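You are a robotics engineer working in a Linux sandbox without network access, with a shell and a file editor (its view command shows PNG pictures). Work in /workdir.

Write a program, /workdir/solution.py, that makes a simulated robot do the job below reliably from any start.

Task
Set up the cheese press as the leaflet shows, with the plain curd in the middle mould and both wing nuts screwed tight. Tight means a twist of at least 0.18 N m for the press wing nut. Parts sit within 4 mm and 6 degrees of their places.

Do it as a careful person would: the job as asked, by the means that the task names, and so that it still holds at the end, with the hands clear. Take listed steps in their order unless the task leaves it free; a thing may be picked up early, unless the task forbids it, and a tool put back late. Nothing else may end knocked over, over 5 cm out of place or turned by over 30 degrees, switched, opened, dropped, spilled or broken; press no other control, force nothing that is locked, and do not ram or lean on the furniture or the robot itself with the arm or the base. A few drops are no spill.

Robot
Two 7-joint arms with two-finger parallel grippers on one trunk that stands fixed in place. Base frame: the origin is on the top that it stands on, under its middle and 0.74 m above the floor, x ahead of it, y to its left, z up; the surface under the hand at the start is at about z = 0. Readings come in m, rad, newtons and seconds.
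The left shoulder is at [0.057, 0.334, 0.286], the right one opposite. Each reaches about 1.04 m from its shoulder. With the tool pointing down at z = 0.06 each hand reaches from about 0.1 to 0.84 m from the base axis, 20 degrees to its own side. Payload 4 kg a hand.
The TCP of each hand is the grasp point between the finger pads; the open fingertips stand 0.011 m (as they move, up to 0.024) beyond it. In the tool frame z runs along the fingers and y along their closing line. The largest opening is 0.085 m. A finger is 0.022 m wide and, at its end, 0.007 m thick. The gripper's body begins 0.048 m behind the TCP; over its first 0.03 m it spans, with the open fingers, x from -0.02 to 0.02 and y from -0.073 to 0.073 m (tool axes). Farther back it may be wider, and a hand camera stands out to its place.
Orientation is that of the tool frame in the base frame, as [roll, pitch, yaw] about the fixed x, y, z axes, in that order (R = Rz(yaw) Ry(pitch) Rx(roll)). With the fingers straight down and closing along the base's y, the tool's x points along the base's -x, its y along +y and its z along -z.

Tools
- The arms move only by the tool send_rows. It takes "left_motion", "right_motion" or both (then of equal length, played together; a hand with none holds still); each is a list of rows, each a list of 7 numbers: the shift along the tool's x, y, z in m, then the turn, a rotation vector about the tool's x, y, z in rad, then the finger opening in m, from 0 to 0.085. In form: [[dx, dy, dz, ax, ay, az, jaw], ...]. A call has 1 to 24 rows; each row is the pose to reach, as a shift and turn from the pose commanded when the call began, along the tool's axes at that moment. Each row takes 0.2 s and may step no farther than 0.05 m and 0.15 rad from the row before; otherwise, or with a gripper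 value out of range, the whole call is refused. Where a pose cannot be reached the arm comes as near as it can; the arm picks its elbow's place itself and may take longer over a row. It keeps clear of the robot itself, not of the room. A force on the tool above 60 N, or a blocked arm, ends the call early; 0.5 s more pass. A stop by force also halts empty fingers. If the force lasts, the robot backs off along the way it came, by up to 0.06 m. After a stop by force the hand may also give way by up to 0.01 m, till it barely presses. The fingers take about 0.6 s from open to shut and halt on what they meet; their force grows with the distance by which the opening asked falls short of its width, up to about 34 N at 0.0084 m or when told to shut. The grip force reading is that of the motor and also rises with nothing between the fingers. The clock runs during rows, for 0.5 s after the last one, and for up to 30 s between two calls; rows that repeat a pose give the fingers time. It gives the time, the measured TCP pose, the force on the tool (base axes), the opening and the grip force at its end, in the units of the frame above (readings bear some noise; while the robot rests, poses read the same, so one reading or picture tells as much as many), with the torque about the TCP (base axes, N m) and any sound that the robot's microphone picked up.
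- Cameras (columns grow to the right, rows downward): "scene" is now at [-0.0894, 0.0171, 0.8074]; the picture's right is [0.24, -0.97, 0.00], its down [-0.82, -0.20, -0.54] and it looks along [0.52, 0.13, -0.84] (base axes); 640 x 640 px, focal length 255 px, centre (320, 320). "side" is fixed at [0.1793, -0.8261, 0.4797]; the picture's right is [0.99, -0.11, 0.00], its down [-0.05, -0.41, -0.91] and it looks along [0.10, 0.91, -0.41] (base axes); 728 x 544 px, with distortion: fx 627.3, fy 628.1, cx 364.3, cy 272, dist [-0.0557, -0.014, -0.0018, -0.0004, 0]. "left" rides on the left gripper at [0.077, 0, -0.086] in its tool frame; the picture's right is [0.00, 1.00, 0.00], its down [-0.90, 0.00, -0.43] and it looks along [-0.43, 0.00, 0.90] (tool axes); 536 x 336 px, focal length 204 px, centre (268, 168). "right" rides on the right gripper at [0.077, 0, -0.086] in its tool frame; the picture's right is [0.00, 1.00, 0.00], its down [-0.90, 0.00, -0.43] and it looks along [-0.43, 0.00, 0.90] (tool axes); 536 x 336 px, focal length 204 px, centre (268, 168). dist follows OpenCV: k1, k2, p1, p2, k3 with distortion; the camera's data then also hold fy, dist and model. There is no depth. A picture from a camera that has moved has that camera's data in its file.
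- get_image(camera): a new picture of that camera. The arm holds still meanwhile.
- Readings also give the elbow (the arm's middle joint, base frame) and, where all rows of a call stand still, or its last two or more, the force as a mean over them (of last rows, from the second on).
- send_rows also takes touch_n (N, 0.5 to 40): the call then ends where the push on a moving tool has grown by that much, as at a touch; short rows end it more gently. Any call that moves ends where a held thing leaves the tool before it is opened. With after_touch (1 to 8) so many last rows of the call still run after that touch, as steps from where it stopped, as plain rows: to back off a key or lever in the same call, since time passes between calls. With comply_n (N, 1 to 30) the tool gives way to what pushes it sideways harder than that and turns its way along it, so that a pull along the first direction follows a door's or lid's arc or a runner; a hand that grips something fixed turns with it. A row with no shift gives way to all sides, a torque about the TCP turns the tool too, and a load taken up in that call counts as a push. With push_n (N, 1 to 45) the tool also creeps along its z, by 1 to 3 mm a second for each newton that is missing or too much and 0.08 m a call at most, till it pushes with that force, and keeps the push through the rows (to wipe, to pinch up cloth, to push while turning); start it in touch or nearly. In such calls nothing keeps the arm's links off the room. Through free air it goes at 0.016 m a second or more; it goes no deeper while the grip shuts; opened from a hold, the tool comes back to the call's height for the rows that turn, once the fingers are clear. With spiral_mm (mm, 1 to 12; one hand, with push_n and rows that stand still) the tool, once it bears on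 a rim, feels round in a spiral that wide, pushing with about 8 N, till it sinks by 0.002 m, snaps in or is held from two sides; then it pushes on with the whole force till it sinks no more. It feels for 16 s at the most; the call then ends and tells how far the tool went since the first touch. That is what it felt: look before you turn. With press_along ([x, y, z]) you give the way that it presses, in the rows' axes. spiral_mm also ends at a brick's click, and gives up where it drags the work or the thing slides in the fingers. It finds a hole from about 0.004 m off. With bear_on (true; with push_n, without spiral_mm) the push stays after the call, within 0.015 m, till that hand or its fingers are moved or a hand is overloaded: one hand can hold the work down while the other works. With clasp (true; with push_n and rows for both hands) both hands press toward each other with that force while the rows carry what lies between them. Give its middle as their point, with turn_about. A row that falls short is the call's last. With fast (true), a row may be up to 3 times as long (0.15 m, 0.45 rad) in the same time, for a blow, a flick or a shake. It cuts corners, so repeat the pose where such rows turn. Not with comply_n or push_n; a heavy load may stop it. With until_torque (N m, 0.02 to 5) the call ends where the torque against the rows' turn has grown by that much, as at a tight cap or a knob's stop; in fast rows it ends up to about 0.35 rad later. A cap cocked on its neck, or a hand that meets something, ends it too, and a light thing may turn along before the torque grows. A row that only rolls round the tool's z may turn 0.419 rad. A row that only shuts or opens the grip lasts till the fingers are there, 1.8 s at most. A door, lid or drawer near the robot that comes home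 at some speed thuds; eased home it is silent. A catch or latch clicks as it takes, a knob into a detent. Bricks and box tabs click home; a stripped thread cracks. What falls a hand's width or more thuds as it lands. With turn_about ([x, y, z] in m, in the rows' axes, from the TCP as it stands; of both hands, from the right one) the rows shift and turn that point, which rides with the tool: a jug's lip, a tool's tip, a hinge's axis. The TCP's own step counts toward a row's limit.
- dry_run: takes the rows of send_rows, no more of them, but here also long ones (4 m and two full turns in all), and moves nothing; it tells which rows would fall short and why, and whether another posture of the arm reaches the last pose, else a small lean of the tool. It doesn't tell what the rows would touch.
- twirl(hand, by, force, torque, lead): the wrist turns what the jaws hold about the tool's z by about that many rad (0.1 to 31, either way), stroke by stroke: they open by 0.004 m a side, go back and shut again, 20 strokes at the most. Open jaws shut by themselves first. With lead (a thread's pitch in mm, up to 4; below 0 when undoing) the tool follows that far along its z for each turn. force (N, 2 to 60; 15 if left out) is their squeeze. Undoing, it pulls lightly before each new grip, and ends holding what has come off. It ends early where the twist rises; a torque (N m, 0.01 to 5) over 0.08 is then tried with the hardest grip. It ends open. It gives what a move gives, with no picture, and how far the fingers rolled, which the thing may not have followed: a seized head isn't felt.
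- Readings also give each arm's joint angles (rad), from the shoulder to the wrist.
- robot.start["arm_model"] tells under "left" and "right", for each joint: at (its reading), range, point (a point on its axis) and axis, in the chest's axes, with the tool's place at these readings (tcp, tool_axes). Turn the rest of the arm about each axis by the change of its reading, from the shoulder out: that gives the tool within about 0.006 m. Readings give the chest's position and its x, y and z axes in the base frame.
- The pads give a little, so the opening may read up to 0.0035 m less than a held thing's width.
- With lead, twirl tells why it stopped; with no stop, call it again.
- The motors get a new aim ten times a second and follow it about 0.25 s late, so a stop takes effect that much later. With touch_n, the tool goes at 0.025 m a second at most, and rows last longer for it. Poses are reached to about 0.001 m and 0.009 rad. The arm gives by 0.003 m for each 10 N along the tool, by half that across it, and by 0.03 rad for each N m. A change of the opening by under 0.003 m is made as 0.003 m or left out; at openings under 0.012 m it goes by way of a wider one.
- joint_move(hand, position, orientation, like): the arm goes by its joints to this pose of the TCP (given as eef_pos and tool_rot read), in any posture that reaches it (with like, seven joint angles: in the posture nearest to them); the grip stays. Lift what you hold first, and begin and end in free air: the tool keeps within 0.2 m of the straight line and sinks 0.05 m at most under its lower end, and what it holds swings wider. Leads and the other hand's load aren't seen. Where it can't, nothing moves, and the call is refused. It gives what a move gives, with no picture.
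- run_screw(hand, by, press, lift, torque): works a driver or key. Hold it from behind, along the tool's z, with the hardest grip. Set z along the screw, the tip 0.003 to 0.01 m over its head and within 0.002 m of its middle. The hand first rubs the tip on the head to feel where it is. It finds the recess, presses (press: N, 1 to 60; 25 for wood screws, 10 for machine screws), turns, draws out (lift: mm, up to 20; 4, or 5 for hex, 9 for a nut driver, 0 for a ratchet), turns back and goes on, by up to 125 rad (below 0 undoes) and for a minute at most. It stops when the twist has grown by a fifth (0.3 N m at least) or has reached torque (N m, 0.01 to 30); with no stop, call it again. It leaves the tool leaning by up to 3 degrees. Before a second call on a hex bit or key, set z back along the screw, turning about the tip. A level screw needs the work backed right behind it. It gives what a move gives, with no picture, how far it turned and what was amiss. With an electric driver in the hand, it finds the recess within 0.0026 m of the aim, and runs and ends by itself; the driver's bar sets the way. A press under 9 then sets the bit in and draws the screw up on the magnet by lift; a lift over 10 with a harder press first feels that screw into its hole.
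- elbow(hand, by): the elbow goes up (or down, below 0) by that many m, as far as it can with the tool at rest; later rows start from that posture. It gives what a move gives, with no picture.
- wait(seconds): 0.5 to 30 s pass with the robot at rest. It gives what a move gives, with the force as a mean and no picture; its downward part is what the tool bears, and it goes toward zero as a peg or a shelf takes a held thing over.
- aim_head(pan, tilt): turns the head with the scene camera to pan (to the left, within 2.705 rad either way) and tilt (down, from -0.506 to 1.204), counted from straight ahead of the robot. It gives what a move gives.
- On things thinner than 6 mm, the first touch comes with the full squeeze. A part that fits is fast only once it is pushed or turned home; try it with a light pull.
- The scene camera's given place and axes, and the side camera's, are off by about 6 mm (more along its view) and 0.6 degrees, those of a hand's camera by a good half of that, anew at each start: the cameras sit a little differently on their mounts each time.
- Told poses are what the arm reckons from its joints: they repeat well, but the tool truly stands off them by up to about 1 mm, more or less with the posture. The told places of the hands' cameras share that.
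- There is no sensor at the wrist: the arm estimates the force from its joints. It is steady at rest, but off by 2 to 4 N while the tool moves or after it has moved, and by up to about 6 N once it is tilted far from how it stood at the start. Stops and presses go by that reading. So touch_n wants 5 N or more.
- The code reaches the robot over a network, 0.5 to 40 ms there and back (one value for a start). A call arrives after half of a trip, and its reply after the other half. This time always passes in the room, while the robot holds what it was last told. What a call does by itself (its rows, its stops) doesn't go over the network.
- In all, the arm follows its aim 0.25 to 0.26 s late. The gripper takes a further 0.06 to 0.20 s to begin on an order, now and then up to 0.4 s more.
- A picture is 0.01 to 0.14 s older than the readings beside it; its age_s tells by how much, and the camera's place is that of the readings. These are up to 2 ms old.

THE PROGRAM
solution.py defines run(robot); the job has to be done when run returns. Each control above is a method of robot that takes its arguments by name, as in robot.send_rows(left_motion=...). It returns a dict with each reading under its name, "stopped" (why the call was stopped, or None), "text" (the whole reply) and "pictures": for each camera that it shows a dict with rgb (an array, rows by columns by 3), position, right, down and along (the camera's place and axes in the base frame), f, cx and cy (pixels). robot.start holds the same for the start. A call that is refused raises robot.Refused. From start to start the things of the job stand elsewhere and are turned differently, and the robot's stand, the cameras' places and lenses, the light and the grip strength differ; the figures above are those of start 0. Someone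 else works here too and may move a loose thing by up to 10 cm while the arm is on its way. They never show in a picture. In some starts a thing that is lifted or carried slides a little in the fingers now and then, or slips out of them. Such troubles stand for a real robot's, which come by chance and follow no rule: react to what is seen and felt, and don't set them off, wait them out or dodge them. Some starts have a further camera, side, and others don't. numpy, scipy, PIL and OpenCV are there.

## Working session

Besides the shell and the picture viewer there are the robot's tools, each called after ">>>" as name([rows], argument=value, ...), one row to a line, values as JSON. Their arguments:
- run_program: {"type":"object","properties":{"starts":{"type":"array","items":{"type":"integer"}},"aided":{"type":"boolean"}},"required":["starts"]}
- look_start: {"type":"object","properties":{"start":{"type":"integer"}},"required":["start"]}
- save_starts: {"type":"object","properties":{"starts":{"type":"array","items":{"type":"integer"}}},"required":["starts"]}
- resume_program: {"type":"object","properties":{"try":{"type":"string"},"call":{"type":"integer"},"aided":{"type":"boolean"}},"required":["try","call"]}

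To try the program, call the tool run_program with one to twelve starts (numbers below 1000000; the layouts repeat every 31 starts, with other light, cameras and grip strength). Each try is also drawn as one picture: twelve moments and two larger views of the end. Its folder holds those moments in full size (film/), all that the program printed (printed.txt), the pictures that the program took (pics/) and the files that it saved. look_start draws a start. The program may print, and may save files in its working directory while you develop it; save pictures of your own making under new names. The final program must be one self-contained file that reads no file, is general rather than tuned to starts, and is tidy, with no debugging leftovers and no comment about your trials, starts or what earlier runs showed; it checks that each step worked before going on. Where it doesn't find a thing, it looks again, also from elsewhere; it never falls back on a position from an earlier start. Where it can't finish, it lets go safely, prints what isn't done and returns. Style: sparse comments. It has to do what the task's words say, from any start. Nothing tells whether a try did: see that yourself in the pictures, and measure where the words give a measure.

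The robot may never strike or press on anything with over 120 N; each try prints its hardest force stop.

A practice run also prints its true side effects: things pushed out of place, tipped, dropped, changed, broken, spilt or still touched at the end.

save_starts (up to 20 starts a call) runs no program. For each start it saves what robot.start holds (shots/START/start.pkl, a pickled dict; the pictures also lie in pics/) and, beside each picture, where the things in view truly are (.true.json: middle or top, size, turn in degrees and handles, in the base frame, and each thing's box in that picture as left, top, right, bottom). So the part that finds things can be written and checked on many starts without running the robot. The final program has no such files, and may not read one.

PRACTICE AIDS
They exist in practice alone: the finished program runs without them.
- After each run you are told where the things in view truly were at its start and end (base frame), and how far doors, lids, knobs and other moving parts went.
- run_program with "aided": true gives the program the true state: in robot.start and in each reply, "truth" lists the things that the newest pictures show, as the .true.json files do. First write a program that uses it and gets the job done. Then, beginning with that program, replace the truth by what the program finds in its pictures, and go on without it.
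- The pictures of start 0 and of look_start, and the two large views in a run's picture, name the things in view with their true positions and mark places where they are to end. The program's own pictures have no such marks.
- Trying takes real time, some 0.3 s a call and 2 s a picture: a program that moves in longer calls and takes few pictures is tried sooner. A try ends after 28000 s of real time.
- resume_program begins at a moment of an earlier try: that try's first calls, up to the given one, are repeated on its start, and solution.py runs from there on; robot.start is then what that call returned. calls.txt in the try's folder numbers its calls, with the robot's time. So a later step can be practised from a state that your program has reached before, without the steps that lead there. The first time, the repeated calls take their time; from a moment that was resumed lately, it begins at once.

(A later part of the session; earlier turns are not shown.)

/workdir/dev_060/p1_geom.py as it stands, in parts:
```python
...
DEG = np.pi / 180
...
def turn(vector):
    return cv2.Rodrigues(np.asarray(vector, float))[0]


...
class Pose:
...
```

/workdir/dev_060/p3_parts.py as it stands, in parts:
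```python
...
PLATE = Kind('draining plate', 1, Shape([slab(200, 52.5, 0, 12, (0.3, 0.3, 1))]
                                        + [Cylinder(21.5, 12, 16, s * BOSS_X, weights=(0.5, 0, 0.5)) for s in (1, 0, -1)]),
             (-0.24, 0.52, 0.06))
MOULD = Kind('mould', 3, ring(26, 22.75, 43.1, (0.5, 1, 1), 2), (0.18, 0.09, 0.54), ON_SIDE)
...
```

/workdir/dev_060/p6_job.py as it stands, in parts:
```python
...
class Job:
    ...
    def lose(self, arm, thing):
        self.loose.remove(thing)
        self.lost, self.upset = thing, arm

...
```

>>> run_program(starts=[3069,3076])

```text
start 3069: the program ran to its end; ended at 528 s after 385 calls; force stops 0; side effects: none; picture: runs/061_start3069/film.png
truly, at the start (base frame, m): cheese press foot middle [0.38, 0.1, 0.088], turned -90.0 degrees; whey pan middle [0.495, 0.375, 0.014], turned -90.0 degrees; draining plate middle [0.365, 0.468, 0.016], turned 106.0 degrees; cheese mould middle [0.434, -0.1, 0.03], turned 43.0 degrees; chilli curd middle [0.415, -0.195, 0.021], turned -90.0 degrees; cheese follower middle [0.335, -0.11, 0.024], turned -90.0 degrees; cheese mould middle [0.495, -0.195, 0.03], turned -90.0 degrees; plain curd middle [0.407, -0.338, 0.018], turned -106.0 degrees; cheese follower middle [0.18, -0.035, 0.016], turned -32.0 degrees; cheese mould middle [0.488, -0.29, 0.03], turned -17.0 degrees; herb curd middle [0.498, 0.06, 0.021], turned -129.0 degrees; cheese follower middle [0.318, -0.272, 0.024], turned 141.0 degrees; wooden press bar middle [0.181, 0.334, 0.007], turned 80.0 degrees; red press bar middle [0.252, 0.37, 0.022], turned -90.0 degrees; press spring middle [0.209, 0.032, 0.012], turned 117.0 degrees; brass press washer middle [0.255, -0.096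, 0.017], turned -90.0 degrees
truly, at the end (base frame, m): cheese press foot middle [0.38, 0.1, 0.088], turned -90.0 degrees; whey pan middle [0.379, 0.1, 0.038], turned -90.0 degrees; draining plate middle [0.379, 0.1, 0.044], turned 90.0 degrees; cheese mould middle [0.378, 0.166, 0.07], turned 28.0 degrees; chilli curd middle [0.378, 0.164, 0.065], turned -76.0 degrees; cheese follower middle [0.335, -0.11, 0.024], turned -90.0 degrees; cheese mould middle [0.378, 0.101, 0.07], turned -60.0 degrees; plain curd middle [0.38, 0.1, 0.065], turned -81.0 degrees; cheese follower middle [0.18, -0.035, 0.016], turned -32.0 degrees; cheese mould middle [0.379, 0.034, 0.07], turned -4.0 degrees; herb curd middle [0.498, 0.06, 0.021], turned -129.0 degrees; cheese follower middle [0.318, -0.272, 0.024], turned 141.0 degrees; wooden press bar middle [0.181, 0.334, 0.007], turned 80.0 degrees; red press bar middle [0.252, 0.37, 0.022], turned -90.0 degrees; press spring middle [0.209, 0.032, 0.012], turned 117.0 degrees; brass press washer middle [0.255, -0.096, 0.017], turned -90.0 degrees

start 3076: the program ran to its end; ended at 579 s after 418 calls; force stops 0; side effects: none; picture: runs/061_start3076/film.png
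truly, at the start (base frame, m): cheese press foot middle [0.38, 0.0, 0.088], turned -90.0 degrees; whey pan middle [0.494, 0.343, 0.014], turned 91.0 degrees; draining plate middle [0.405, 0.29, 0.016], turned -90.0 degrees; cheese mould middle [0.485, -0.154, 0.03], turned 112.0 degrees; chilli curd middle [0.423, -0.279, 0.021], turned 7.0 degrees; cheese follower middle [0.335, -0.21, 0.024], turned -90.0 degrees; cheese mould middle [0.511, -0.263, 0.03], turned -142.0 degrees; plain curd middle [0.311, -0.439, 0.018], turned -120.0 degrees; cheese follower middle [0.341, -0.338, 0.024], turned 175.0 degrees; cheese mould middle [0.532, -0.347, 0.03], turned 1.0 degrees; herb curd middle [0.415, -0.21, 0.021], turned -90.0 degrees; cheese follower middle [0.128, -0.138, 0.016], turned 10.0 degrees; wooden press bar middle [0.197, 0.25, 0.007], turned -87.0 degrees; red press bar middle [0.252, 0.27, 0.022], turned -90.0 degrees; press spring middle [0.202, 0.009, 0.012], turned 72.0 degrees; brass press washer middle [0.255, -0.196, 0.017], turned -90.0 degrees
truly, at the end (base frame, m): cheese press foot middle [0.38, 0.0, 0.088], turned -90.0 degrees; whey pan middle [0.381, -0.001, 0.038], turned 90.0 degrees; draining plate middle [0.381, 0.0, 0.044], turned -90.0 degrees; cheese mould middle [0.381, 0.067, 0.07], turned 142.0 degrees; chilli curd middle [0.381, 0.067, 0.065], turned 21.0 degrees; cheese follower middle [0.335, -0.21, 0.024], turned -90.0 degrees; cheese mould middle [0.381, 0.001, 0.07], turned -96.0 degrees; plain curd middle [0.381, 0.003, 0.065], turned -85.0 degrees; cheese follower middle [0.341, -0.338, 0.024], turned 175.0 degrees; cheese mould middle [0.381, -0.066, 0.07], turned 46.0 degrees; herb curd middle [0.415, -0.21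, 0.021], turned -90.0 degrees; cheese follower middle [0.128, -0.138, 0.016], turned 10.0 degrees; wooden press bar middle [0.197, 0.25, 0.007], turned -87.0 degrees; red press bar middle [0.252, 0.27, 0.022], turned -90.0 degrees; press spring middle [0.202, 0.009, 0.012], turned 72.0 degrees; brass press washer middle [0.255, -0.196, 0.017], turned -90.0 degrees
```

```bash
cd /workdir; ls runs/061_start3076/*.pkl runs/061_start3069/*.pkl; grep -n "" runs/061_start3076/log.txt | cut -c1-200 | sed -n 1,75p; python - <<'EOF'
for d,ns in (('060_start3076',(235,263,266,270,273)),('060_start3069',(404,412,428,434,444,447))):
    k=0; out=[]
    for l in open(f'/workdir/runs/{d}/calls.txt'):
        i,t,_,name=l.split()
        if name!='dry_run': k+=1
        if name=='get_image' : out.append((int(i),k,t))
    print(d,[o for o in out if o[1] in ns or o[0] in ns])
EOF
```

```text
runs/061_start3069/snaps.pkl
runs/061_start3069/state131.pkl
runs/061_start3069/state169.pkl
runs/061_start3069/state211.pkl
runs/061_start3069/state292.pkl
runs/061_start3069/state339.pkl
runs/061_start3069/state385.pkl
runs/061_start3069/state41.pkl
runs/061_start3069/state87.pkl
runs/061_start3076/snaps.pkl
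runs/061_start3076/state168.pkl
runs/061_start3076/state209.pkl
runs/061_start3076/state246.pkl
runs/061_start3076/state286.pkl
runs/061_start3076/state327.pkl
runs/061_start3076/state372.pkl
runs/061_start3076/state418.pkl
runs/061_start3076/state42.pkl
1:  22 left mount [ 0.37  2.18 -2.79] [0.35 0.12 0.1 ] white [-0.21 -0.08  4.58]
2:  42 right mount [ 0.43  0.36 -2.52] [-0.02  0.27  0.19] white [-0.2  -0.1   4.43]
3:  42 stock [('wooden ', 197, 250, 7, 0, 0.96), ('red bar', 252, 270, 22, 0, 0.88), ('drainin', 405, 290, 16, 0, 0.85), ('whey pa', 494, 343, 13, 0, 0.68), ('chilli ', 423, -279, 22, 0, 0.9), ('mould
4:  42 == whey pan [ 0.  0. 24.]
5:  45   plan left cost 8.1 lean 15 [0.49 0.32 0.03] [0.77 1.88 0.58 1.62]
6:  51   seen whey pan 0.69 moved [ 0.52  0.67 -1.05] z 6.6 tilt 1.3
7:  51   there 0.71 support 0.91
8:  56   there 0.70 support 0.86
9:  58   grip 62.0 [-0.12  0.1  -0.15] F 35.5 jaw 53.0
10:  60    stop stopped in row 6 (left hand): the held thing left the tool; the commanded pose is now the measured one [ 0.   1.7 -1.4] [-0.08  0.1   0.  ]
11:  64      steady [0.1 0.1 0.1 0. ]
12:  64   TROUBLE stopped in row 6 (left hand): the held thing left the tool; the commanded pose is now the measured one [(0.0532, 0.0), (0.0852, 0.0)]
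13:  68      steady [0.  0.1 0.1 0. ]
14:  72      steady [0.2 0.  0.1 0.2]
15:  77      steady [0.1 0.1 0.  0.1]
16:  84   foot 0.81 0.81 [ 0.04 -0.6  -0.  ] -0.01
17:  91   retraced [('whey pan', array([495.66, 344.  ,  12.49]), 1, 91, 0.62), ('whey pan', array([495.66, 343.87,  12.53]), 1, 91, 0.62)]
18:  92   plan left cost 8.0 lean 15 [0.5  0.32 0.03] [0.78 1.87 0.58 1.62]
19:  98   seen whey pan 0.70 moved [ 0.08  0.18 -0.18] z 6.8 tilt 0.8
20:  98   there 0.72 support 0.90
21: 103   there 0.69 support 0.88
22: 105   grip 62.0 [ 0.21  0.32 -0.11] F 35.4 jaw 53.0
23: 110   in hand 0.81 0.80 [-0.29  0.2   2.4   1.07] [-1.7   0.41  3.36 -0.49] w 62.0
24: 110   TROUBLE the whey pan has slid in the fingers [(0.062, 35.4), (0.0852, 0.0)]
25: 115   set down [0.5  0.34 0.01]
26: 121   foot 0.82 0.81 [ 0.05 -0.7  -0.  ] 0.04
27: 122   dry left hand would fall short: row 5, 6, 7, 8, 9, 10, 11, 12 (row 5: joint 6, 7 at its end (1 is at the shoulder); short by 0.024 m and 1.728 rad; another posture of the arm reaches the las
28: 123   dry left hand would fall short: row 5, 6, 7, 8, 9, 10, 11, 12 (row 5: joint 6, 7 at its end (1 is at the shoulder); short by 0.023 m and 1.693 rad; another posture of the arm reaches the las
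29: 125   plan right cost 16.3 lean 25 [0.5  0.35 0.03] [1.3  0.59 0.93 0.74]
30: 133   seen whey pan 0.81 moved [-0.61  1.3  -2.4 ] z 2.7 tilt 1.8
31: 133   there 0.74 support 0.88
32: 138   there 0.74 support 0.86
33: 140   grip 62.0 [ 0.17  0.11 -0.17] F 35.4 jaw 53.0
34: 145   in hand 0.80 0.80 [-0.11 -0.35  1.57  0.12] [-0.3  -0.45  2.52  0.47] w 62.0
35: 148   in hand 0.80 0.76 [-0.08 -0.4   1.89  0.13] [-6.57 -0.28  4.82  5.94] w 62.0
36: 151   in hand 0.81 0.77 [-0.14 -0.49  2.18  0.23] [-6.53 -0.29  4.48  5.8 ] w 62.0
37: 151   seat [ 0.25 -0.93 -0.24] -0.05 support [0.67 0.64 0.  ]
38: 155    settle 3 [ 0.34 -0.    0.05 -0.14  0.   -0.38]
39: 156   enter False [ -0.15  -0.04 128.25] depth 136.5 release 0.0 [ 1.8  0.7 -0.5]
40: 160   down [ 0.55 -0.04 -2.05] [2.7 0.6 2.3]
41: 168   placed [ 0.39 -0.1   0.83] yaw -0.02 tilt 0.7 judge 0.66
42: 168 == draining plate [0. 0. 4.]
43: 170   plan left cost 2.1 lean 0 [0.4  0.29 0.03] [0.64 2.19 0.47 0.76]
44: 176   seen draining plate 0.76 moved [ 0.21  0.42 -0.75] z 6.9 tilt 0.3
45: 176   there 0.70 support 0.82
46: 181   there 0.60 support 0.78
47: 183   grip 52.8 [-0.08 -0.09 -0.57] F 25.2 jaw 47.5
48: 189   in hand 0.77 0.77 [0.58 0.02 0.11 0.03] [ 0.74  0.03  0.07 -0.01] w 52.8
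49: 192   in hand 0.75 0.74 [ 0.73  0.04  0.07 -0.02] [ 0.87  0.06  0.13 -0.22] w 52.8
50: 196   in hand 0.76 0.75 [0.7  0.07 0.1  0.01] [ 0.94  0.04  0.36 -0.36] w 52.8
51: 196   coarse [0.7 0.  0. ] 1.00
52: 196   seat [ 0.75  0.88 -0.62] 0.11 support [0.8  0.74 0.13]
53: 200    settle 3 [ 0.29 -0.02  0.06  0.25 -0.02  0.08]
54: 201   enter False [-0.13 -0.02  1.97] depth 7.0 release 2.0 [ 0.4  0.4 -1.7]
55: 201   down [-0.13 -0.02  1.97] [ 0.4  0.4 -1.7]
56: 209   placed [0.05 0.   0.11] yaw 0.08 tilt 0.3 judge 0.65
57: 209 == mould [66.  0. 12.]
58: 212   plan right cost 2.1 lean 15 [ 0.49 -0.16  0.05] [0.75 1.81 0.63 1.53]
59: 218   seen mould 0.87 moved [ 0.01 -0.56 -0.34] z 8.3 tilt 0.2
60: 218   there 0.77 support 0.87
61: 223   there 0.70 support 0.81
62: 225   grip 51.6 [ 0.89 -0.25  0.07] F 20.7 jaw 47.0
63: 230   in hand 0.71 0.71 [ 0.25 -0.12 -0.1   0.27] [ 0.23 -0.11 -0.08  0.29] w 51.6
64: 233   in hand 0.69 0.69 [ 0.25 -0.11 -0.13  0.31] [ 0.23 -0.09 -0.11  0.33] w 51.6
65: 236   in hand 0.70 0.70 [ 0.25 -0.13 -0.15  0.35] [ 0.24 -0.14 -0.16  0.4 ] w 51.6
66: 236   coarse [-1.4  0.   0. ] 1.00
67: 236   seat [-0.27  0.76 -0.5 ] 0.00 support [0.66 0.71 0.71]
68: 237    settle 0 [-0.    0.31 -0.14 -0.    0.31 -0.14]
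69: 238   enter False [ 0.36 -0.16  0.58] depth 4.0 release 0.0 [0.9 2.6 4.9]
70: 238   down [ 0.36 -0.16  0.58] [0.9 2.6 4.9]
71: 246   placed [0.5  0.45 0.61] yaw -0.00 tilt 0.5 judge 0.72
72: 246 == mould [ 0.  0. 12.]
73: 247   plan right cost 2.0 lean 15 [ 0.51 -0.27  0.05] [0.74 1.83 0.62 1.52]
74: 254   seen mould 0.82 moved [ 0.03 -0.48  0.09] z 8.3 tilt 0.3
75: 254   there 0.75 support 0.88
060_start3076 [(288, 263, '469.5'), (291, 266, '471.9')]
060_start3069 [(404, 380, '533.4'), (458, 428, '629.5')]
```

```bash
cd /workdir && grep -v '#D$' dev/p4_find.py | sed -n 108,330p
```

```text
            cv2.circle(self.open, cells_of(stand.axis).tolist(), int((stand.r + 0.008) / CELL), 0, -1)

    def level(self, points):
        """The height of the table, the board or the foot of the press under the points."""
        flat = points * (1, 1, 0)
        on_foot = self.foot is not None and depth_in(FOOT.shape.solids[0], self.foot.pose.inv(flat + Z * 0.02)) > 0
        return BOARD_TOP * (depth_in(self.board, flat + Z * BOARD_TOP / 2) > 0) + FOOT_TOP * MM * on_foot

    def buries(self, points):
        return np.mean(self.level(points) - points[:, 2] > 4 * MM) > 0.12

    def distance(self, points):
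        cloth = np.maximum(lookup(self.off_cloth, points) + 0.4 * (points[:, 2] - 0.03).clip(0), points[:, 2] - 0.11)
        low = points[points[:, 2] < BOARD_TOP - MM, :2]
        beside = (low @ self.board.normals[:4, :2].T - self.board.offsets[:4]).max(1).min(initial=1)
        return min(cloth.min(), beside, *(-depth_in(body, points).max() for body in [self.leaflet] + self.stands))


def seeds(kind, views, others, room):
    """Places and yaws where the pictures' colours hint at a part of this kind."""
    small_steel = kind in SMALL_STEEL
    images = [v.glitter if small_steel else likeness(v.tint, kind.tint) for v in views]
    hints = chart(views, images, BOARD_TOP + min(kind.height * (0.5 if small_steel else 1), 0.043 if kind.round else 0.024))
    for other in others:
        corners = other.pose(other.shape.corners)
        hull = cv2.convexHull(cells_of(corners))
        cv2.polylines(cv2.fillConvexPoly(hints, hull, 0), [hull], True, 0, 5)
    hints *= room.open
    yaws = np.arange(0, 180, 4) * DEG if kind.long else [0.0]
    maps = np.stack([cv2.filter2D(hints, -1, footprint(WASHER.shape if small_steel else kind.shape, a)) for a in yaws])
    best, found = cv2.GaussianBlur(maps.max(0), (0, 0), 1), []
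    while len(found) < (8 if small_steel else kind.count + 2 + 2 * kind.round) and best.max() > 0.015:
        i, j = np.unravel_index(best.argmax(), best.shape)
        found.append((np.r_[CORNER + CELL * np.array([i, j]), 0], yaws[maps[:, i, j].argmax()]))
        cv2.circle(best, (int(j), int(i)), int(0.5 * max(kind.shape.size[0], 0.035) / CELL), 0, -1)
    return found


def standing(kind, yaw):
    if kind.long:
        return [turn((yaw + a * DEG) * Z) for a in (-3, -1.5, 0, 1.5, 3)]
    return [turn((yaw + a * DEG) * Z) for a in range(0, 1 if kind.round else 180, 15)]


def leaning(kind, yaw):
    if kind.long:
        return [turn(yaw * Z) @ turn(a * DEG * axis) for axis, size in ((X, 20), (Y, 3), (Y, 7), (Y, 11)) for a in (size, -size)]
    return [turn(18 * DEG * axis) @ R for axis in Cylinder.ring(6 if kind.round else 4) for R in standing(kind, yaw)]


def lying(kind, yaw):
    return [turn(a * DEG * Z) @ turn(tilt * DEG * X) @ turn(spin * DEG * Z) for tilt, spin in kind.falls
            for a in range(0, 1 if tilt == 180 and kind.round else 180 if tilt == 180 or kind.two_way else 360, 20)]


def judge(kind, pose, views, screens=()):
    """How well edges and colours agree with a part at this pose."""
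    tints, glitter = [], []
    for view in views:
        points = pose(kind.shape.core)
        for other, where in screens:
            points = points[~other.hides(where.inv(points), where.inv(view.pose.p))]
        cells = view.cells(view.project(points[view.sees(points)]))
        tints, glitter = tints + list(view.tint[cells]), glitter + list(view.glitter[cells])
    if len(tints) < 25:
        return 0.0
    colour = likeness(np.array(tints), kind.tint).mean() + 0.1 * (kind is WASHER)
    if kind in SMALL_STEEL:
        colour = (colour + 0.3) * min(1, np.mean(glitter) / 0.38) ** 3
    return support(kind.looks(pose), pose, views, screens) * colour ** 0.5


def ends_show(kind, pose, views, screens=()):
    """Whether a long part matches better at this pose than a little farther along itself."""
    at, *beside = scores(kind.shape, pose, views, np.outer([0, 0.007, -0.007], pose.R[:, 0]), 0, screens, most=400)
    return not kind.long or at > max(beside) + 0.035


def upturned(kind, pose, views, screens):
    """The pose upside down, if it is the plain underside of the pan or the plate that shows."""
    if kind in END_HOLDS:
        other = pose * Pose(Z * kind.shape.solids[0].corners[:, 2].max(), turn(np.pi * X))
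        other = fit(kind.shape, other, views, 1, 0.5, (2, 1.5, 1.25), screens)
        upright, inverted = (support(kind.shape, p, views, screens) for p in (pose, other))
        if kind is PLATE and inverted > max(0.7, 1.38 * upright):
            return other
        if kind is not PLATE and inverted > 0.6 and all(support(PAN_FLOOR, pose, [v], screens) < 0.5 for v in views):
            return other
    return None


def merit(thing, views, screens, room):
    """Ranks rival readings of one place by how well they match and by how much they explain."""
    kind, shape, pose = thing.kind, thing.shape, thing.pose
    if kind not in SMALL_STEEL:
        return thing.score * sum(v.edges(shape, v.pose.inv * pose, screens)[3].sum() for v in views) ** 0.6
    corners = pose(shape.corners)
    gap = corners[:, 2].min() - np.median(room.level(corners))
    detail = sum((v.response(0)[:, v.silhouette(shape, pose, 1) & (v.free > 0)].max(0) / 255 - 0.3).clip(0).sum() for v in views)
    return support(kind.looks(pose), pose, views, screens) * detail ** 0.6 / np.hypot(1, gap / (7 * MM))


def lookalikes(kind, among):
    """From afar a spring and a wing nut may be taken for each other."""
    return [k for k in SMALL_STEEL if k in among] if kind in SMALL_STEEL else [kind]


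def nearest(views, spot):
    return sorted((v for v in views if v.sees(spot)), key=lambda v: np.linalg.norm(v.pose.p - spot))[:4]


def locate(kinds, place, yaw, views, room, reach=9, screens=(), heights=HEIGHTS):
    """The kind and the pose, standing, leaning or lying near this place, that explain most in the pictures."""
    spot = np.r_[place[:2], max(0.02, place[2])]
    views, found = nearest(views, spot), [(0, Thing(kinds[0], Pose(spot)))]
    if not views:
        return found[0][1]
    step = np.linalg.norm(views[0].pose.p - spot) / views[0].f * 1.6 / MM
    shifts = np.vstack([lattice(reach, step) + (z - max(heights)) * Z for z in heights])

    def rival(kind, pose, bonus, twist):
        pose = fit(kind.shape, pose, views, 3, (twist, twist, 6), (2, 1.5, 1.25), screens)
        thing = Thing(kind, pose, bonus * judge(kind, pose, views, screens))
        return merit(thing, views, screens, room) * (bonus if kind in SMALL_STEEL else 1), thing, bonus, twist
    ways = (standing, 1.1, 0.3), (leaning, 1 if kinds[0].long else 0.93, 6), (lying, 1, 6)
    for kind, (turns, *rating) in itertools.product(kinds, ways):
        shape = kind.shape
        poses = [Pose(np.r_[(place - R @ shape.middle)[:2], max(heights) - (shape.corners @ R.T)[:, 2].min()], R) for R in turns(kind, yaw)]
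        best = search(kind.looks(poses[0]), poses, views, shifts, 1, screens) if poses else []
        found += [rival(kind, pose, *rating) for _, pose in best[:2 + (kind in SMALL_STEEL)]]
    _, thing, *rating = max(found, key=lambda f: f[0])
    if rating and thing.kind.long:  # it looks much the same when shifted along itself
        along = thing.pose.R[:, 0]
        poses = [thing.pose + along * 0.033 * k for k in (-4, -3, -2, -1, 0, 1, 2, 3, 4)]
        best = search(thing.shape, poses, views, lattice(17, 1, [along]), 1, screens)
        found += [rival(thing.kind, pose, *rating) for _, pose in best[:2]]
    return max(found, key=lambda f: f[0])[1]


def detect(wanted, views, others, room, strictness=1):
    """Looks for the wanted kinds (one entry a piece) clear of the other things; the large ones come first."""
    wanted, found = list(wanted), []
    for group in ([FOOT], [PAN, PLATE, WOOD_BAR, RED_BAR], [MOULD, *CURDS, FOLLOWER, WASHER], lookalikes(NUT, wanted)[:1]):
        views = [v.apart_from(others + found) for v in views] if set(group) & set(SMALL_STEEL) else views
        hopes = [locate(lookalikes(kind, wanted), place, yaw, views, room) for kind in group if kind in wanted
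                 for place, yaw in seeds(kind, views, others + found, room)]
        for thing in sorted(hopes, key=lambda t: -t.score):
            sure = thing.score > strictness * {WASHER: 0.17, SPRING: 0.25, NUT: 0.25}.get(thing.kind, 0.36)
            if sure and thing.kind in wanted and lookup(room.open, thing.middle) and not any(map(thing.overlaps, others + found)):
                wanted.remove(thing.kind)
                found.append(thing)
    return found


def retrace(lost, views, others, room):
    """Looks for a part round the place where it left the fingers, also on top of other things."""
    kind, place = lost.kind, lost.middle * (1, 1, 0)
    column = np.vstack([lattice(60, 20) + place + z * Z for z in np.arange(0.01, 0.17, 0.02)])
    others = [t for t in others if t.distance(column) < 0.029]
    top = max([BOARD_TOP] + [t.pose(t.shape.solids[0].corners)[:, 2].max() for t in others])
    screens, layers = [(t.shape, t.pose) for t in others], [np.arange(0, top + 0.012, 0.005)] + [HEIGHTS] * (kind in SMALL_STEEL)
    hopes = [locate([kind], place + shift, lost.pose.yaw + angle * DEG, views, room, 14, screens, heights)
             for heights in layers for shift in lattice(28, 28) for angle in (range(-32, 33, 8) if kind.long else [0])]
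    for thing in hopes:  # the edges of the steel pan can pass for a small steel part
        thing.score += 0.12 * (kind in SMALL_STEEL and room.level(thing.middle) < 2 * BOARD_TOP)
    hopes = [t for t in hopes if t.score > 0.42 and not room.buries(t.pose(t.shape.core))]
    hopes = [t for t in hopes if not any(t.overlaps(o) if o.shape is t.shape else t.enters(o, -4 * MM) for o in others)]
    return sorted(hopes, key=lambda t: t.score)[-1:]


def calibrate(views, foot):
    """A hand camera's mount, from the finger pads and the foot in its pictures."""
    pads = [Shape([pad(views[0].jaw, side)], gap=1) for side in (1, -1)]
    rough = [View(v.picture, Pose(), v.jaw, CAMERA) for v in views]
    shifts = lattice(10, 1, (X, Y, Z))
    mount = CAMERA + -shifts[sum(scores(p, Pose(), rough, shifts, 1, masked=False) for p in pads).argmax()]
    for view in views:
        view.set_mount(mount)
    foot = locate([FOOT], foot.p, foot.yaw, views, None, 15).pose
    foot = Pose(foot.p, turn(foot.yaw * Z))

    def sights(x):
        eye = nudge(mount.inv, x, np.zeros(3))
        moved = nudge(foot, np.r_[x[6:9], 0, 0, x[9]], np.zeros(3))
        return ([(v, p, eye, (), False) for v in views for p in pads]
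                + [(v, FOOT.shape, eye * v.tool.inv * moved + x[10 + 3 * k:13 + 3 * k], (), True) for k, v in enumerate(views)])
    sigma = [2 * MM] * 3 + [0.6 * DEG] * 3 + [4 * MM] * 3 + [DEG] + [0.08 * MM] * 3 * len(views)
    return nudge(mount.inv, solve(sights, sigma, (3, 2.5, 2, 1.5, 1.25)), np.zeros(3)).inv
```

```bash
cd /workdir && sed -n 270,292p runs/060_start3076/calls.txt | tr '\n' ';'; echo; sed -n 455,482p runs/060_start3069/calls.txt | tr '\n' ';'; echo; cat > dev/x_lostplate.py <<'EOF'


_CAP = 700
_try = Job.try_seat
ONCE = []
def try_seat(job, seat):
    if seat.kind is MOULD: raise SystemExit
    if not ONCE:
        ONCE.append(1)
        t = [t for t in job.loose if t.kind is PLATE][0]
        t.pose = Pose((0.3, 0.05, 0.1), turn(88 * DEG * Z))
        job.lose(job.arms[0], t)
    return _try(job, seat)
Job.try_seat = try_seat
EOF
R=061_start3076/state168.pkl ./mk dev/x_dev.py dev/x_lostplate.py; grep -v '#D$' dev/p3_parts.py | sed -n '/^class Kind/,$p'
```

```text
270 453.9 s dry_run;271 453.9 s dry_run;272 455.1 s send_rows;273 455.1 s dry_run;274 455.8 s send_rows;275 457.7 s send_rows;276 458.7 s wait;277 458.8 s get_image;278 460.7 s send_rows;279 461.8 s send_rows;280 462.8 s wait;281 463.8 s wait;282 464.8 s wait;283 465.8 s wait;284 466.7 s send_rows;285 466.8 s dry_run;286 468.5 s send_rows;287 469.5 s wait;288 469.5 s get_image;289 470.9 s send_rows;290 471.9 s wait;291 471.9 s get_image;292 481.3 s dry_run;
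455 624.6 s send_rows;456 628.5 s send_rows;457 629.5 s wait;458 629.5 s get_image;459 629.9 s dry_run;460 631.1 s send_rows;461 631.8 s send_rows;462 632.8 s wait;463 632.8 s get_image;464 634.7 s send_rows;465 636.0 s send_rows;466 637.0 s wait;467 638.0 s wait;468 639.0 s wait;469 640.0 s wait;470 641.0 s wait;471 641.9 s send_rows;472 642.8 s send_rows;473 643.8 s wait;474 644.8 s wait;475 645.9 s wait;476 646.9 s wait;477 647.9 s wait;478 652.4 s send_rows;479 653.9 s send_rows;480 654.9 s wait;481 654.9 s get_image;482 656.0 s wait;
2237 solution.py
class Kind:
    """A sort of part; falls are the tilts and spins (degrees) in which it can lie when it doesn't stand."""

    def __init__(self, name, count, shape, tint, falls=()):
        self.name, self.count, self.shape, self.tint, self.falls = name, count, shape, np.array(tint), falls
        self.height, self.long = shape.size[2], shape.size[0] > 0.1
        self.round = abs(shape.size[0] - shape.size[1]) < MM
        self.two_way = falls == ON_SIDE or name.endswith('bar')

    def looks(self, pose):
        """The shape to match with pictures: a spring that lies shows its coils rather than its outline."""
        return COILS if self is SPRING and pose.tilt > FALLEN else self.shape


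STEEL = (0.18, 0.16, 0.3)
ON_SIDE = [(90, 0)]
CURD = Shape([Cylinder(21, 2.5, 24.4, weights=(0.5, 1, 1)), Cylinder(2, 0, 26, weights=(0, 0, 0))])
FOOT = Kind('foot', 1, Shape([slab(298.6, 98.6, 0, FOOT_TOP - 0.7, (0.3, 0.3, 1))]
                             + [Cylinder(4, FOOT_TOP, ROD_TOP, s * ROD_X, weights=(0.5, 0.3, 1)) for s in (1, -1)]),
            (0.21, 0.10, 0.1))
PAN = Kind('whey pan', 1, Shape([slab(210, 62, 0, 11, (0.3, 0.3, 1))]
                                + [box(s * 105, s * 143, -15, 15, 0, 8, (0.3, 0.3, 1)) for s in (1, -1)],
                                [slab(205, 57, 4, 11, (0.2, 0, 0.3))] + rod_holes(5, 8)), STEEL)
PAN_FLOOR = Shape([slab(201, 53, 3.9, 4, (0, 0, 1))])
PLATE = Kind('draining plate', 1, Shape([slab(200, 52.5, 0, 12, (0.3, 0.3, 1))]
                                        + [Cylinder(21.5, 12, 16, s * BOSS_X, weights=(0.5, 0, 0.5)) for s in (1, 0, -1)]),
             (-0.24, 0.52, 0.06))
MOULD = Kind('mould', 3, ring(26, 22.75, 43.1, (0.5, 1, 1), 2), (0.18, 0.09, 0.54), ON_SIDE)
CHILLI = Kind('chilli curd', 1, CURD, (0.51, -0.29, 0.28), ON_SIDE)
PLAIN = Kind('plain curd', 1, CURD, (0.26, -0.06, 0.4), ON_SIDE)
HERB = Kind('herb curd', 1, CURD, (0.12, -0.20, 0.38), ON_SIDE)
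FOLLOWER = Kind('follower', 3, Shape([Cylinder(21.85, 0, 11.2, weights=(0.5, 1, 1)), Cylinder(9.75, 11.2, 31.3, weights=(0.3, 1, 1))]),
                (0.46, -0.31, 0.19), [(120, 0), (180, 0)])
WOOD_BAR = Kind('wooden bar', 1, bar(30, 14), (0.44, -0.26, 0.31))
RED_BAR = Kind('red bar', 1, bar(24, 8), (1.0, 0.14, 0.0))
SPRING = Kind('spring', 2, ring(8.05, 5.2, 24, (0.5, 1, 1), 1), STEEL, ON_SIDE)
COILS = Shape(SPRING.shape.solids + [Cylinder(8.05, z, z + 4, weights=(0.8, 0, 0.8)) for z in (2, 10, 18)], SPRING.shape.hollows, 1)
WASHER = Kind('washer', 2, ring(12, 4.45, 2.6, (0.3, 0.3, 1), 1), (0.45, -0.69, -0.09), ON_SIDE)
NUT = Kind('wing nut', 2, Shape([Cylinder(7.2, 0, 10.7, weights=(0.5, 0.5, 1)), wing(1), wing(-1)],
                                [Cylinder(4.1, -1, 10.7, weights=(0, 0, 1))], 1), STEEL, [(90, 17), (90, -17), (132, 0), (180, 0)])
KINDS = [FOOT, PAN, PLATE, WOOD_BAR, RED_BAR, MOULD, CHILLI, PLAIN, HERB, FOLLOWER, WASHER, SPRING, NUT]

CURDS, SMALL_STEEL = (CHILLI, PLAIN, HERB), (SPRING, NUT)

# The width between the pads, then the ways to hold it, best first: the lean of the tool (degrees), the height of the
# fingertips over the part's underside and their distance from its middle toward the camera (mm).
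HOLDS = {PAN: (62, [(25, 1.2, 15), (15, 1.2, 24)]),
         PLATE: (52.5, [(0, 6, 0), (15, 4.5, 0), (-15, 4.5, 0), (0, 6, 28), (15, 4.5, 28)]),
         MOULD: (52, [(15, 20, 0), (0, 22, 0), (-20, 20, 0), (30, 20, 0)]),
         FOLLOWER: (20, [(15, 15, 0), (0, 16, 0), (-20, 15, 0), (30, 15, 0)]),
         SPRING: (16.5, [(20, 7, 0), (0, 10.5, 0), (-20, 7, 0), (35, 6, 0)]),
         WASHER: (24, [(0, -1.5, 0), (15, -4, 0), (-15, -4, 0), (0, 0.6, 0)]),
         NUT: (15, [(0, 1.5, 0)])}
HOLDS.update({curd: (42, [(0, 13, 0), (15, 11, 0), (-15, 11, 0), (30, 9, 0)]) for curd in CURDS})
HOLDS.update({kind: (width, [(lean, z, aside) for z in (low, 1.2) for lean, aside in ((15, 24), (30, 8), (0, 36))])
              for kind, width, low in ((WOOD_BAR, 30, -3), (RED_BAR, 24, -5))})

# For parts that are only moved or stood up: the width between the pads, the height of the grip and its places along the part.
SHIFT_HOLDS = {kind: (HOLDS[kind][0], kind.height / 2, [0]) for kind in HOLDS}
SHIFT_HOLDS.update({PAN: (62, 5.5, [0, 40, -40]), PLATE: (52.5, 8, [0, 35, -35, 70, -70]), RED_BAR: (24, 4, [0, 40, -40]),
                    WOOD_BAR: (30, 7, [0, 45, -45, 90, -90]), FOLLOWER: (44, 6, [0]), SPRING: (16.5, 16, [0]),
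                    NUT: (3.5, 14.5, [18.5, -18.5])})
WING_TIPS = (39, 14, [0])

# For parts that are turned over: the width between the pads and their distance from the middle.
END_HOLDS = {PAN: (30, 127), PLATE: (52.5, 82)}
```

>>> resume_program(try="060_start3076", call=284)

```text
start 3076: the program ran to its end; ended at 1009 s after 300 calls; force stops 0; side effects: none; picture: runs/062_start3076/film.png
truly, at the start (base frame, m): cheese press foot middle [0.38, 0.0, 0.088], turned -90.0 degrees; whey pan middle [0.494, 0.343, 0.014], turned 91.0 degrees; draining plate middle [0.405, 0.29, 0.016], turned -90.0 degrees; cheese mould middle [0.485, -0.154, 0.03], turned 112.0 degrees; chilli curd middle [0.423, -0.279, 0.021], turned 7.0 degrees; cheese follower middle [0.335, -0.21, 0.024], turned -90.0 degrees; cheese mould middle [0.511, -0.263, 0.03], turned -142.0 degrees; plain curd middle [0.311, -0.439, 0.018], turned -120.0 degrees; cheese follower middle [0.341, -0.338, 0.024], turned 175.0 degrees; cheese mould middle [0.532, -0.347, 0.03], turned 1.0 degrees; herb curd middle [0.415, -0.21, 0.021], turned -90.0 degrees; cheese follower middle [0.128, -0.138, 0.016], turned 10.0 degrees; wooden press bar middle [0.197, 0.25, 0.007], turned -87.0 degrees; red press bar middle [0.252, 0.27, 0.022], turned -90.0 degrees; press spring middle [0.202, 0.009, 0.012], turned 72.0 degrees; brass press washer middle [0.255, -0.196, 0.017], turned -90.0 degrees
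truly, at the end (base frame, m): cheese press foot middle [0.38, 0.0, 0.088], turned -90.0 degrees; whey pan middle [0.38, 0.0, 0.038], turned 90.0 degrees; draining plate middle [0.428, 0.299, 0.016], turned -90.0 degrees; cheese mould middle [0.485, -0.154, 0.03], turned 112.0 degrees; chilli curd middle [0.423, -0.279, 0.021], turned 7.0 degrees; cheese follower middle [0.335, -0.21, 0.024], turned -90.0 degrees; cheese mould middle [0.511, -0.263, 0.03], turned -142.0 degrees; plain curd middle [0.311, -0.439, 0.018], turned -120.0 degrees; cheese follower middle [0.341, -0.338, 0.024], turned 175.0 degrees; cheese mould middle [0.532, -0.347, 0.03], turned 1.0 degrees; herb curd middle [0.415, -0.21, 0.021], turned -90.0 degrees; cheese follower middle [0.128, -0.138, 0.016], turned 10.0 degrees; wooden press bar middle [0.197, 0.25, 0.007], turned -87.0 degrees; red press bar middle [0.252, 0.27, 0.022], turned -90.0 degrees; press spring middle [0.202, 0.009, 0.012], turned 72.0 degrees; brass press washer middle [0.255, -0.196, 0.017], turned -90.0 degrees
CAPPED
```

```bash
cd /workdir; grep -v "steady" runs/062_start3076/log.txt | cut -c1-190
```

```text
 168 == draining plate [0. 0. 4.]
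 174   foot 0.83 0.82 [ 0.12 -0.76 -0.  ] -0.09
 181   retraced [('draining plate', array([272.51,  16.02,  22.16]), 0, 93, 0.58), ('draining plate', array([272.22,  16.24,  20.71]), 2, 94, 0.58)]
 182   plan left cost 2.5 lean 0 [0.27 0.02 0.04] [ 0.66  2.07  0.55 -0.02]
 188   seen draining plate 0.57 moved [-0.18  0.57  0.03] z 14.2 tilt 1.0
 188   there 0.00 support 0.56
 188   TROUBLE the draining plate is no longer there [(0.0852, 0.1), (0.0852, 0.1)]
 219 stock [('wooden ', 197, 250, 7, 0, 0.96), ('red bar', 252, 270, 22, 0, 0.88), ('chilli ', 423, -279, 22, 0, 0.9), ('mould', 511, -263, 30, 0, 0.86), ('mould', 485, -154, 30, 0, 0.86), (
 220   plan right cost 8.4 lean 0 [0.27 0.04 0.04] [0.72 1.9  0.64 0.1 ]
 226   seen draining plate 0.49 moved [-0.01 -0.17  3.41] z 18.1 tilt 1.1
 226   UPTURNED
 226   there 0.74 support 0.86
 226   TROUBLE the draining plate lies otherwise than it seemed [(0.0852, 0.0), (0.0852, 0.0)]
 240   seen draining plate 0.54 moved [0.07 2.01 1.9 ] z 12.2 tilt 3.6
 240   there 0.00 support 0.55
 240   TROUBLE the draining plate is no longer there [(0.0852, 0.0), (0.0852, 0.1)]
 271 stock [('wooden ', 197, 250, 7, 0, 0.96), ('red bar', 252, 270, 22, 0, 0.88), ('chilli ', 423, -279, 22, 0, 0.9), ('mould', 511, -263, 30, 0, 0.86), ('mould', 485, -154, 30, 0, 0.86), (
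 272   plan right cost 8.2 lean 0 [0.27 0.04 0.04] [0.72 1.91 0.64 0.1 ]
 278   seen draining plate 0.50 moved [ 0.16 -0.28  2.39] z 17.4 tilt 1.2
 278   UPTURNED
 278   there 0.73 support 0.86
 278   TROUBLE the draining plate lies otherwise than it seemed [(0.0852, 0.0), (0.0852, 0.0)]
 292   seen draining plate 0.52 moved [1.59 0.63 6.2 ] z 16.7 tilt 18.8
 292   UPTURNED
 292   there 0.78 support 0.88
 293   dry left hand would fall short: row 5, 6, 7, 8, 9, 10 (row 5: joint 6, 7 at its end (1 is at the shoulder); short by 0.001 m and 0.89 rad; another posture of the arm reaches the last 
 294   dry left hand would fall short: row 5, 6, 7, 8, 9, 10 (row 5: joint 6, 7 at its end (1 is at the shoulder); short by 0.002 m and 0.925 rad; another posture of the arm reaches the last
 295   dry left hand would fall short: row 8, 9 (row 8: joint 6, 7 at its end (1 is at the shoulder); short by 0.022 m and 1.571 rad; another posture of the arm reaches the last pose)
 296   dry left hand would fall short: row 8, 9 (row 8: joint 6, 7 at its end (1 is at the shoulder); short by 0.024 m and 1.623 rad; another posture of the arm reaches the last pose)
 298   shift cost 3.9 ('right', array([ 0.,  2., 11.]), '15', array([0.47, 0.2 , 0.04]), '15')
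 304   seen draining plate 0.49 moved [-0.08  1.49 -1.78] z 12.4 tilt 4.1
 304   there 0.00 support 0.55
 304   TROUBLE the draining plate is no longer there [(0.0852, 0.1), (0.0852, 0.1)]
 336 stock [('wooden ', 197, 250, 7, 0, 0.96), ('red bar', 252, 270, 22, 0, 0.88), ('chilli ', 423, -279, 22, 0, 0.9), ('mould', 511, -263, 30, 0, 0.86), ('mould', 485, -154, 30, 0, 0.86), (
 337   plan right cost 8.1 lean 0 [0.27 0.04 0.04] [0.72 1.9  0.64 0.1 ]
 343   seen draining plate 0.51 moved [0.19 0.03 3.12] z 18.1 tilt 1.2
 343   UPTURNED
 343   there 0.69 support 0.83
 343   TROUBLE the draining plate lies otherwise than it seemed [(0.0852, 0.0), (0.0852, 0.1)]
 357   seen draining plate 0.52 moved [ 1.27 -0.23  1.18] z 16.8 tilt 18.8
 357   UPTURNED
 357   there 0.77 support 0.87
 358   dry left hand would fall short: row 5, 6, 7, 8, 9, 10 (row 5: joint 6, 7 at its end (1 is at the shoulder); short by 0.002 m and 0.838 rad; another posture of the arm reaches the last
 359   dry left hand would fall short: row 5, 6, 7, 8, 9, 10 (row 5: joint 6, 7 at its end (1 is at the shoulder); short by 0.003 m and 0.925 rad; another posture of the arm reaches the last
 360   dry left hand would fall short: row 5, 6, 7, 8, 9, 10 (row 5: joint 6, 7 at its end (1 is at the shoulder); short by 0.002 m and 0.89 rad; another posture of the arm reaches the last 
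 361   dry left hand would fall short: row 8, 9 (row 8: joint 6, 7 at its end (1 is at the shoulder); short by 0.018 m and 1.501 rad; another posture of the arm reaches the last pose)
 362   dry left hand would fall short: row 8, 9 (row 8: joint 6, 7 at its end (1 is at the shoulder); short by 0.029 m and 1.641 rad; another posture of the arm reaches the last pose)
 364   shift cost 5.4 ('right', array([-35.,   2.,  11.]), '15', array([0.38, 0.26, 0.04]), '15')
 373   seen draining plate 0.54 moved [-0.02  1.41  2.85] z 17.3 tilt 1.2
 373   UPTURNED
 373   there 0.79 support 0.89
 377   shift cost 7.1 ('left', array([71.,  0., 12.]), '15', array([0.38, 0.36, 0.03]), '15')
 383   there 0.61 support 0.70
 385   grip 54.0 [-0.07 -0.18 -0.3 ] F 25.7 jaw 47.5
 392   set down [0.38 0.3  0.02]
 402   seen draining plate 0.57 moved [-0.57  0.58  1.45] z 10.7 tilt 0.3
 402   UPTURNED
 402   there 0.75 support 0.88
 403   dry left hand would fall short: row 10 (row 10: joint 4 at its end (1 is at the shoulder); short by 0.016 m and 0.768 rad; another posture of the arm reaches the last pose)
 404   dry left hand would fall short: row 15, 16, 17, 18 (row 15: joint 6 at its end (1 is at the shoulder); short by 0.019 m and 0.663 rad; another posture of the arm reaches the last pose
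 405   dry left hand would fall short: row 12, 13, 14, 15, 16 (row 12: joint 6, 7 at its end (1 is at the shoulder); short by 0.002 m and 1.012 rad; another posture of the arm reaches the la
 406   dry left hand would fall short: row 12, 13, 14, 15, 16 (row 12: joint 6, 7 at its end (1 is at the shoulder); short by 0.004 m and 0.977 rad; another posture of the arm reaches the la
 407   dry left hand would fall short: row 9, 10, 11, 12 (row 9: joint 4 at its end (1 is at the shoulder); short by 0.005 m and 0.297 rad; another posture of the arm reaches the last pose)
 408   dry left hand would fall short: row 9, 10, 11, 12 (row 9: joint 4 at its end (1 is at the shoulder); short by 0.006 m and 0.262 rad; another posture of the arm reaches the last pose)
 409   shift cost 2.0 ('left', array([-0., -0., 12.]), '0', array([0.43, 0.3 , 0.03]), '0')
 415   seen draining plate 0.56 moved [-0.45  0.47  2.74] z 10.7 tilt 0.7
 415   UPTURNED
 415   there 0.75 support 0.89
 416   shift cost 2.0 ('left', array([ 0., -0., 12.]), '0', array([0.43, 0.3 , 0.03]), '0')
 422   there 0.66 support 0.88
 424   grip 53.2 [0.09 0.04 0.19] F 25.7 jaw 47.5
 431   set down [0.43 0.3  0.02]
 438   seen draining plate 0.57 moved [ 0.23 -1.1   1.96] z 10.5 tilt 0.4
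 438   UPTURNED
 438   there 0.73 support 0.89
 439   turn over cost 9.9 left [0.43 0.39 0.03] [0.38 0.3  0.01] [34, 41, 100]
 441   dry left hand would fall short: row 2, 3, 4 (row 2: joint 4 at its end (1 is at the shoulder); short by 0.005 m and 0.541 rad; another posture of the arm reaches the last pose)
 441   TROUBLE the draining plate is out of reach this way [(0.0664, 0.0), (0.0852, 0.1)]
 453   seen draining plate 0.61 moved [-1.04  0.07  2.52] z 10.3 tilt 0.7
 453   UPTURNED
 453   there 0.82 support 0.87
 454   dry left hand would fall short: row 12, 13, 14, 15, 16, 17, 18, 19 (row 12: joint 4 at its end (1 is at the shoulder); short by 0.006 m and 0.506 rad; another posture of the arm reach
 455   dry left hand would fall short: row 12, 13, 14, 15, 16, 17, 18, 19 (row 12: joint 4 at its end (1 is at the shoulder); short by 0.006 m and 0.506 rad; another posture of the arm reach
 456   dry left hand would fall short: row 10 (row 10: joint 2, 7 at its end (1 is at the shoulder); short by 0.051 m and 0.367 rad; another posture of the arm reaches the last pose)
 457   dry left hand would fall short: row 15, 16, 17 (row 15: joint 4 at its end (1 is at the shoulder); short by 0.011 m and 0.367 rad; another posture of the arm reaches the last pose)
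 458   dry left hand would fall short: row 18, 19, 20, 21 (row 18: joint 4, 6 at its end (1 is at the shoulder); short by 0.018 m and 0.733 rad; another posture of the arm reaches the last p
 459   turn over cost 31.1 left [0.43 0.39 0.03] [0.43 0.3  0.01] [35, 40, 100]
 461   dry left hand would fall short: row 2, 3, 4 (row 2: joint 4 at its end (1 is at the shoulder); short by 0.006 m and 0.628 rad; another posture of the arm reaches the last pose)
 461   TROUBLE the draining plate is out of reach this way [(0.0672, 0.0), (0.0852, 0.1)]
 468 CAPPED
 468 end t 1008.9
```

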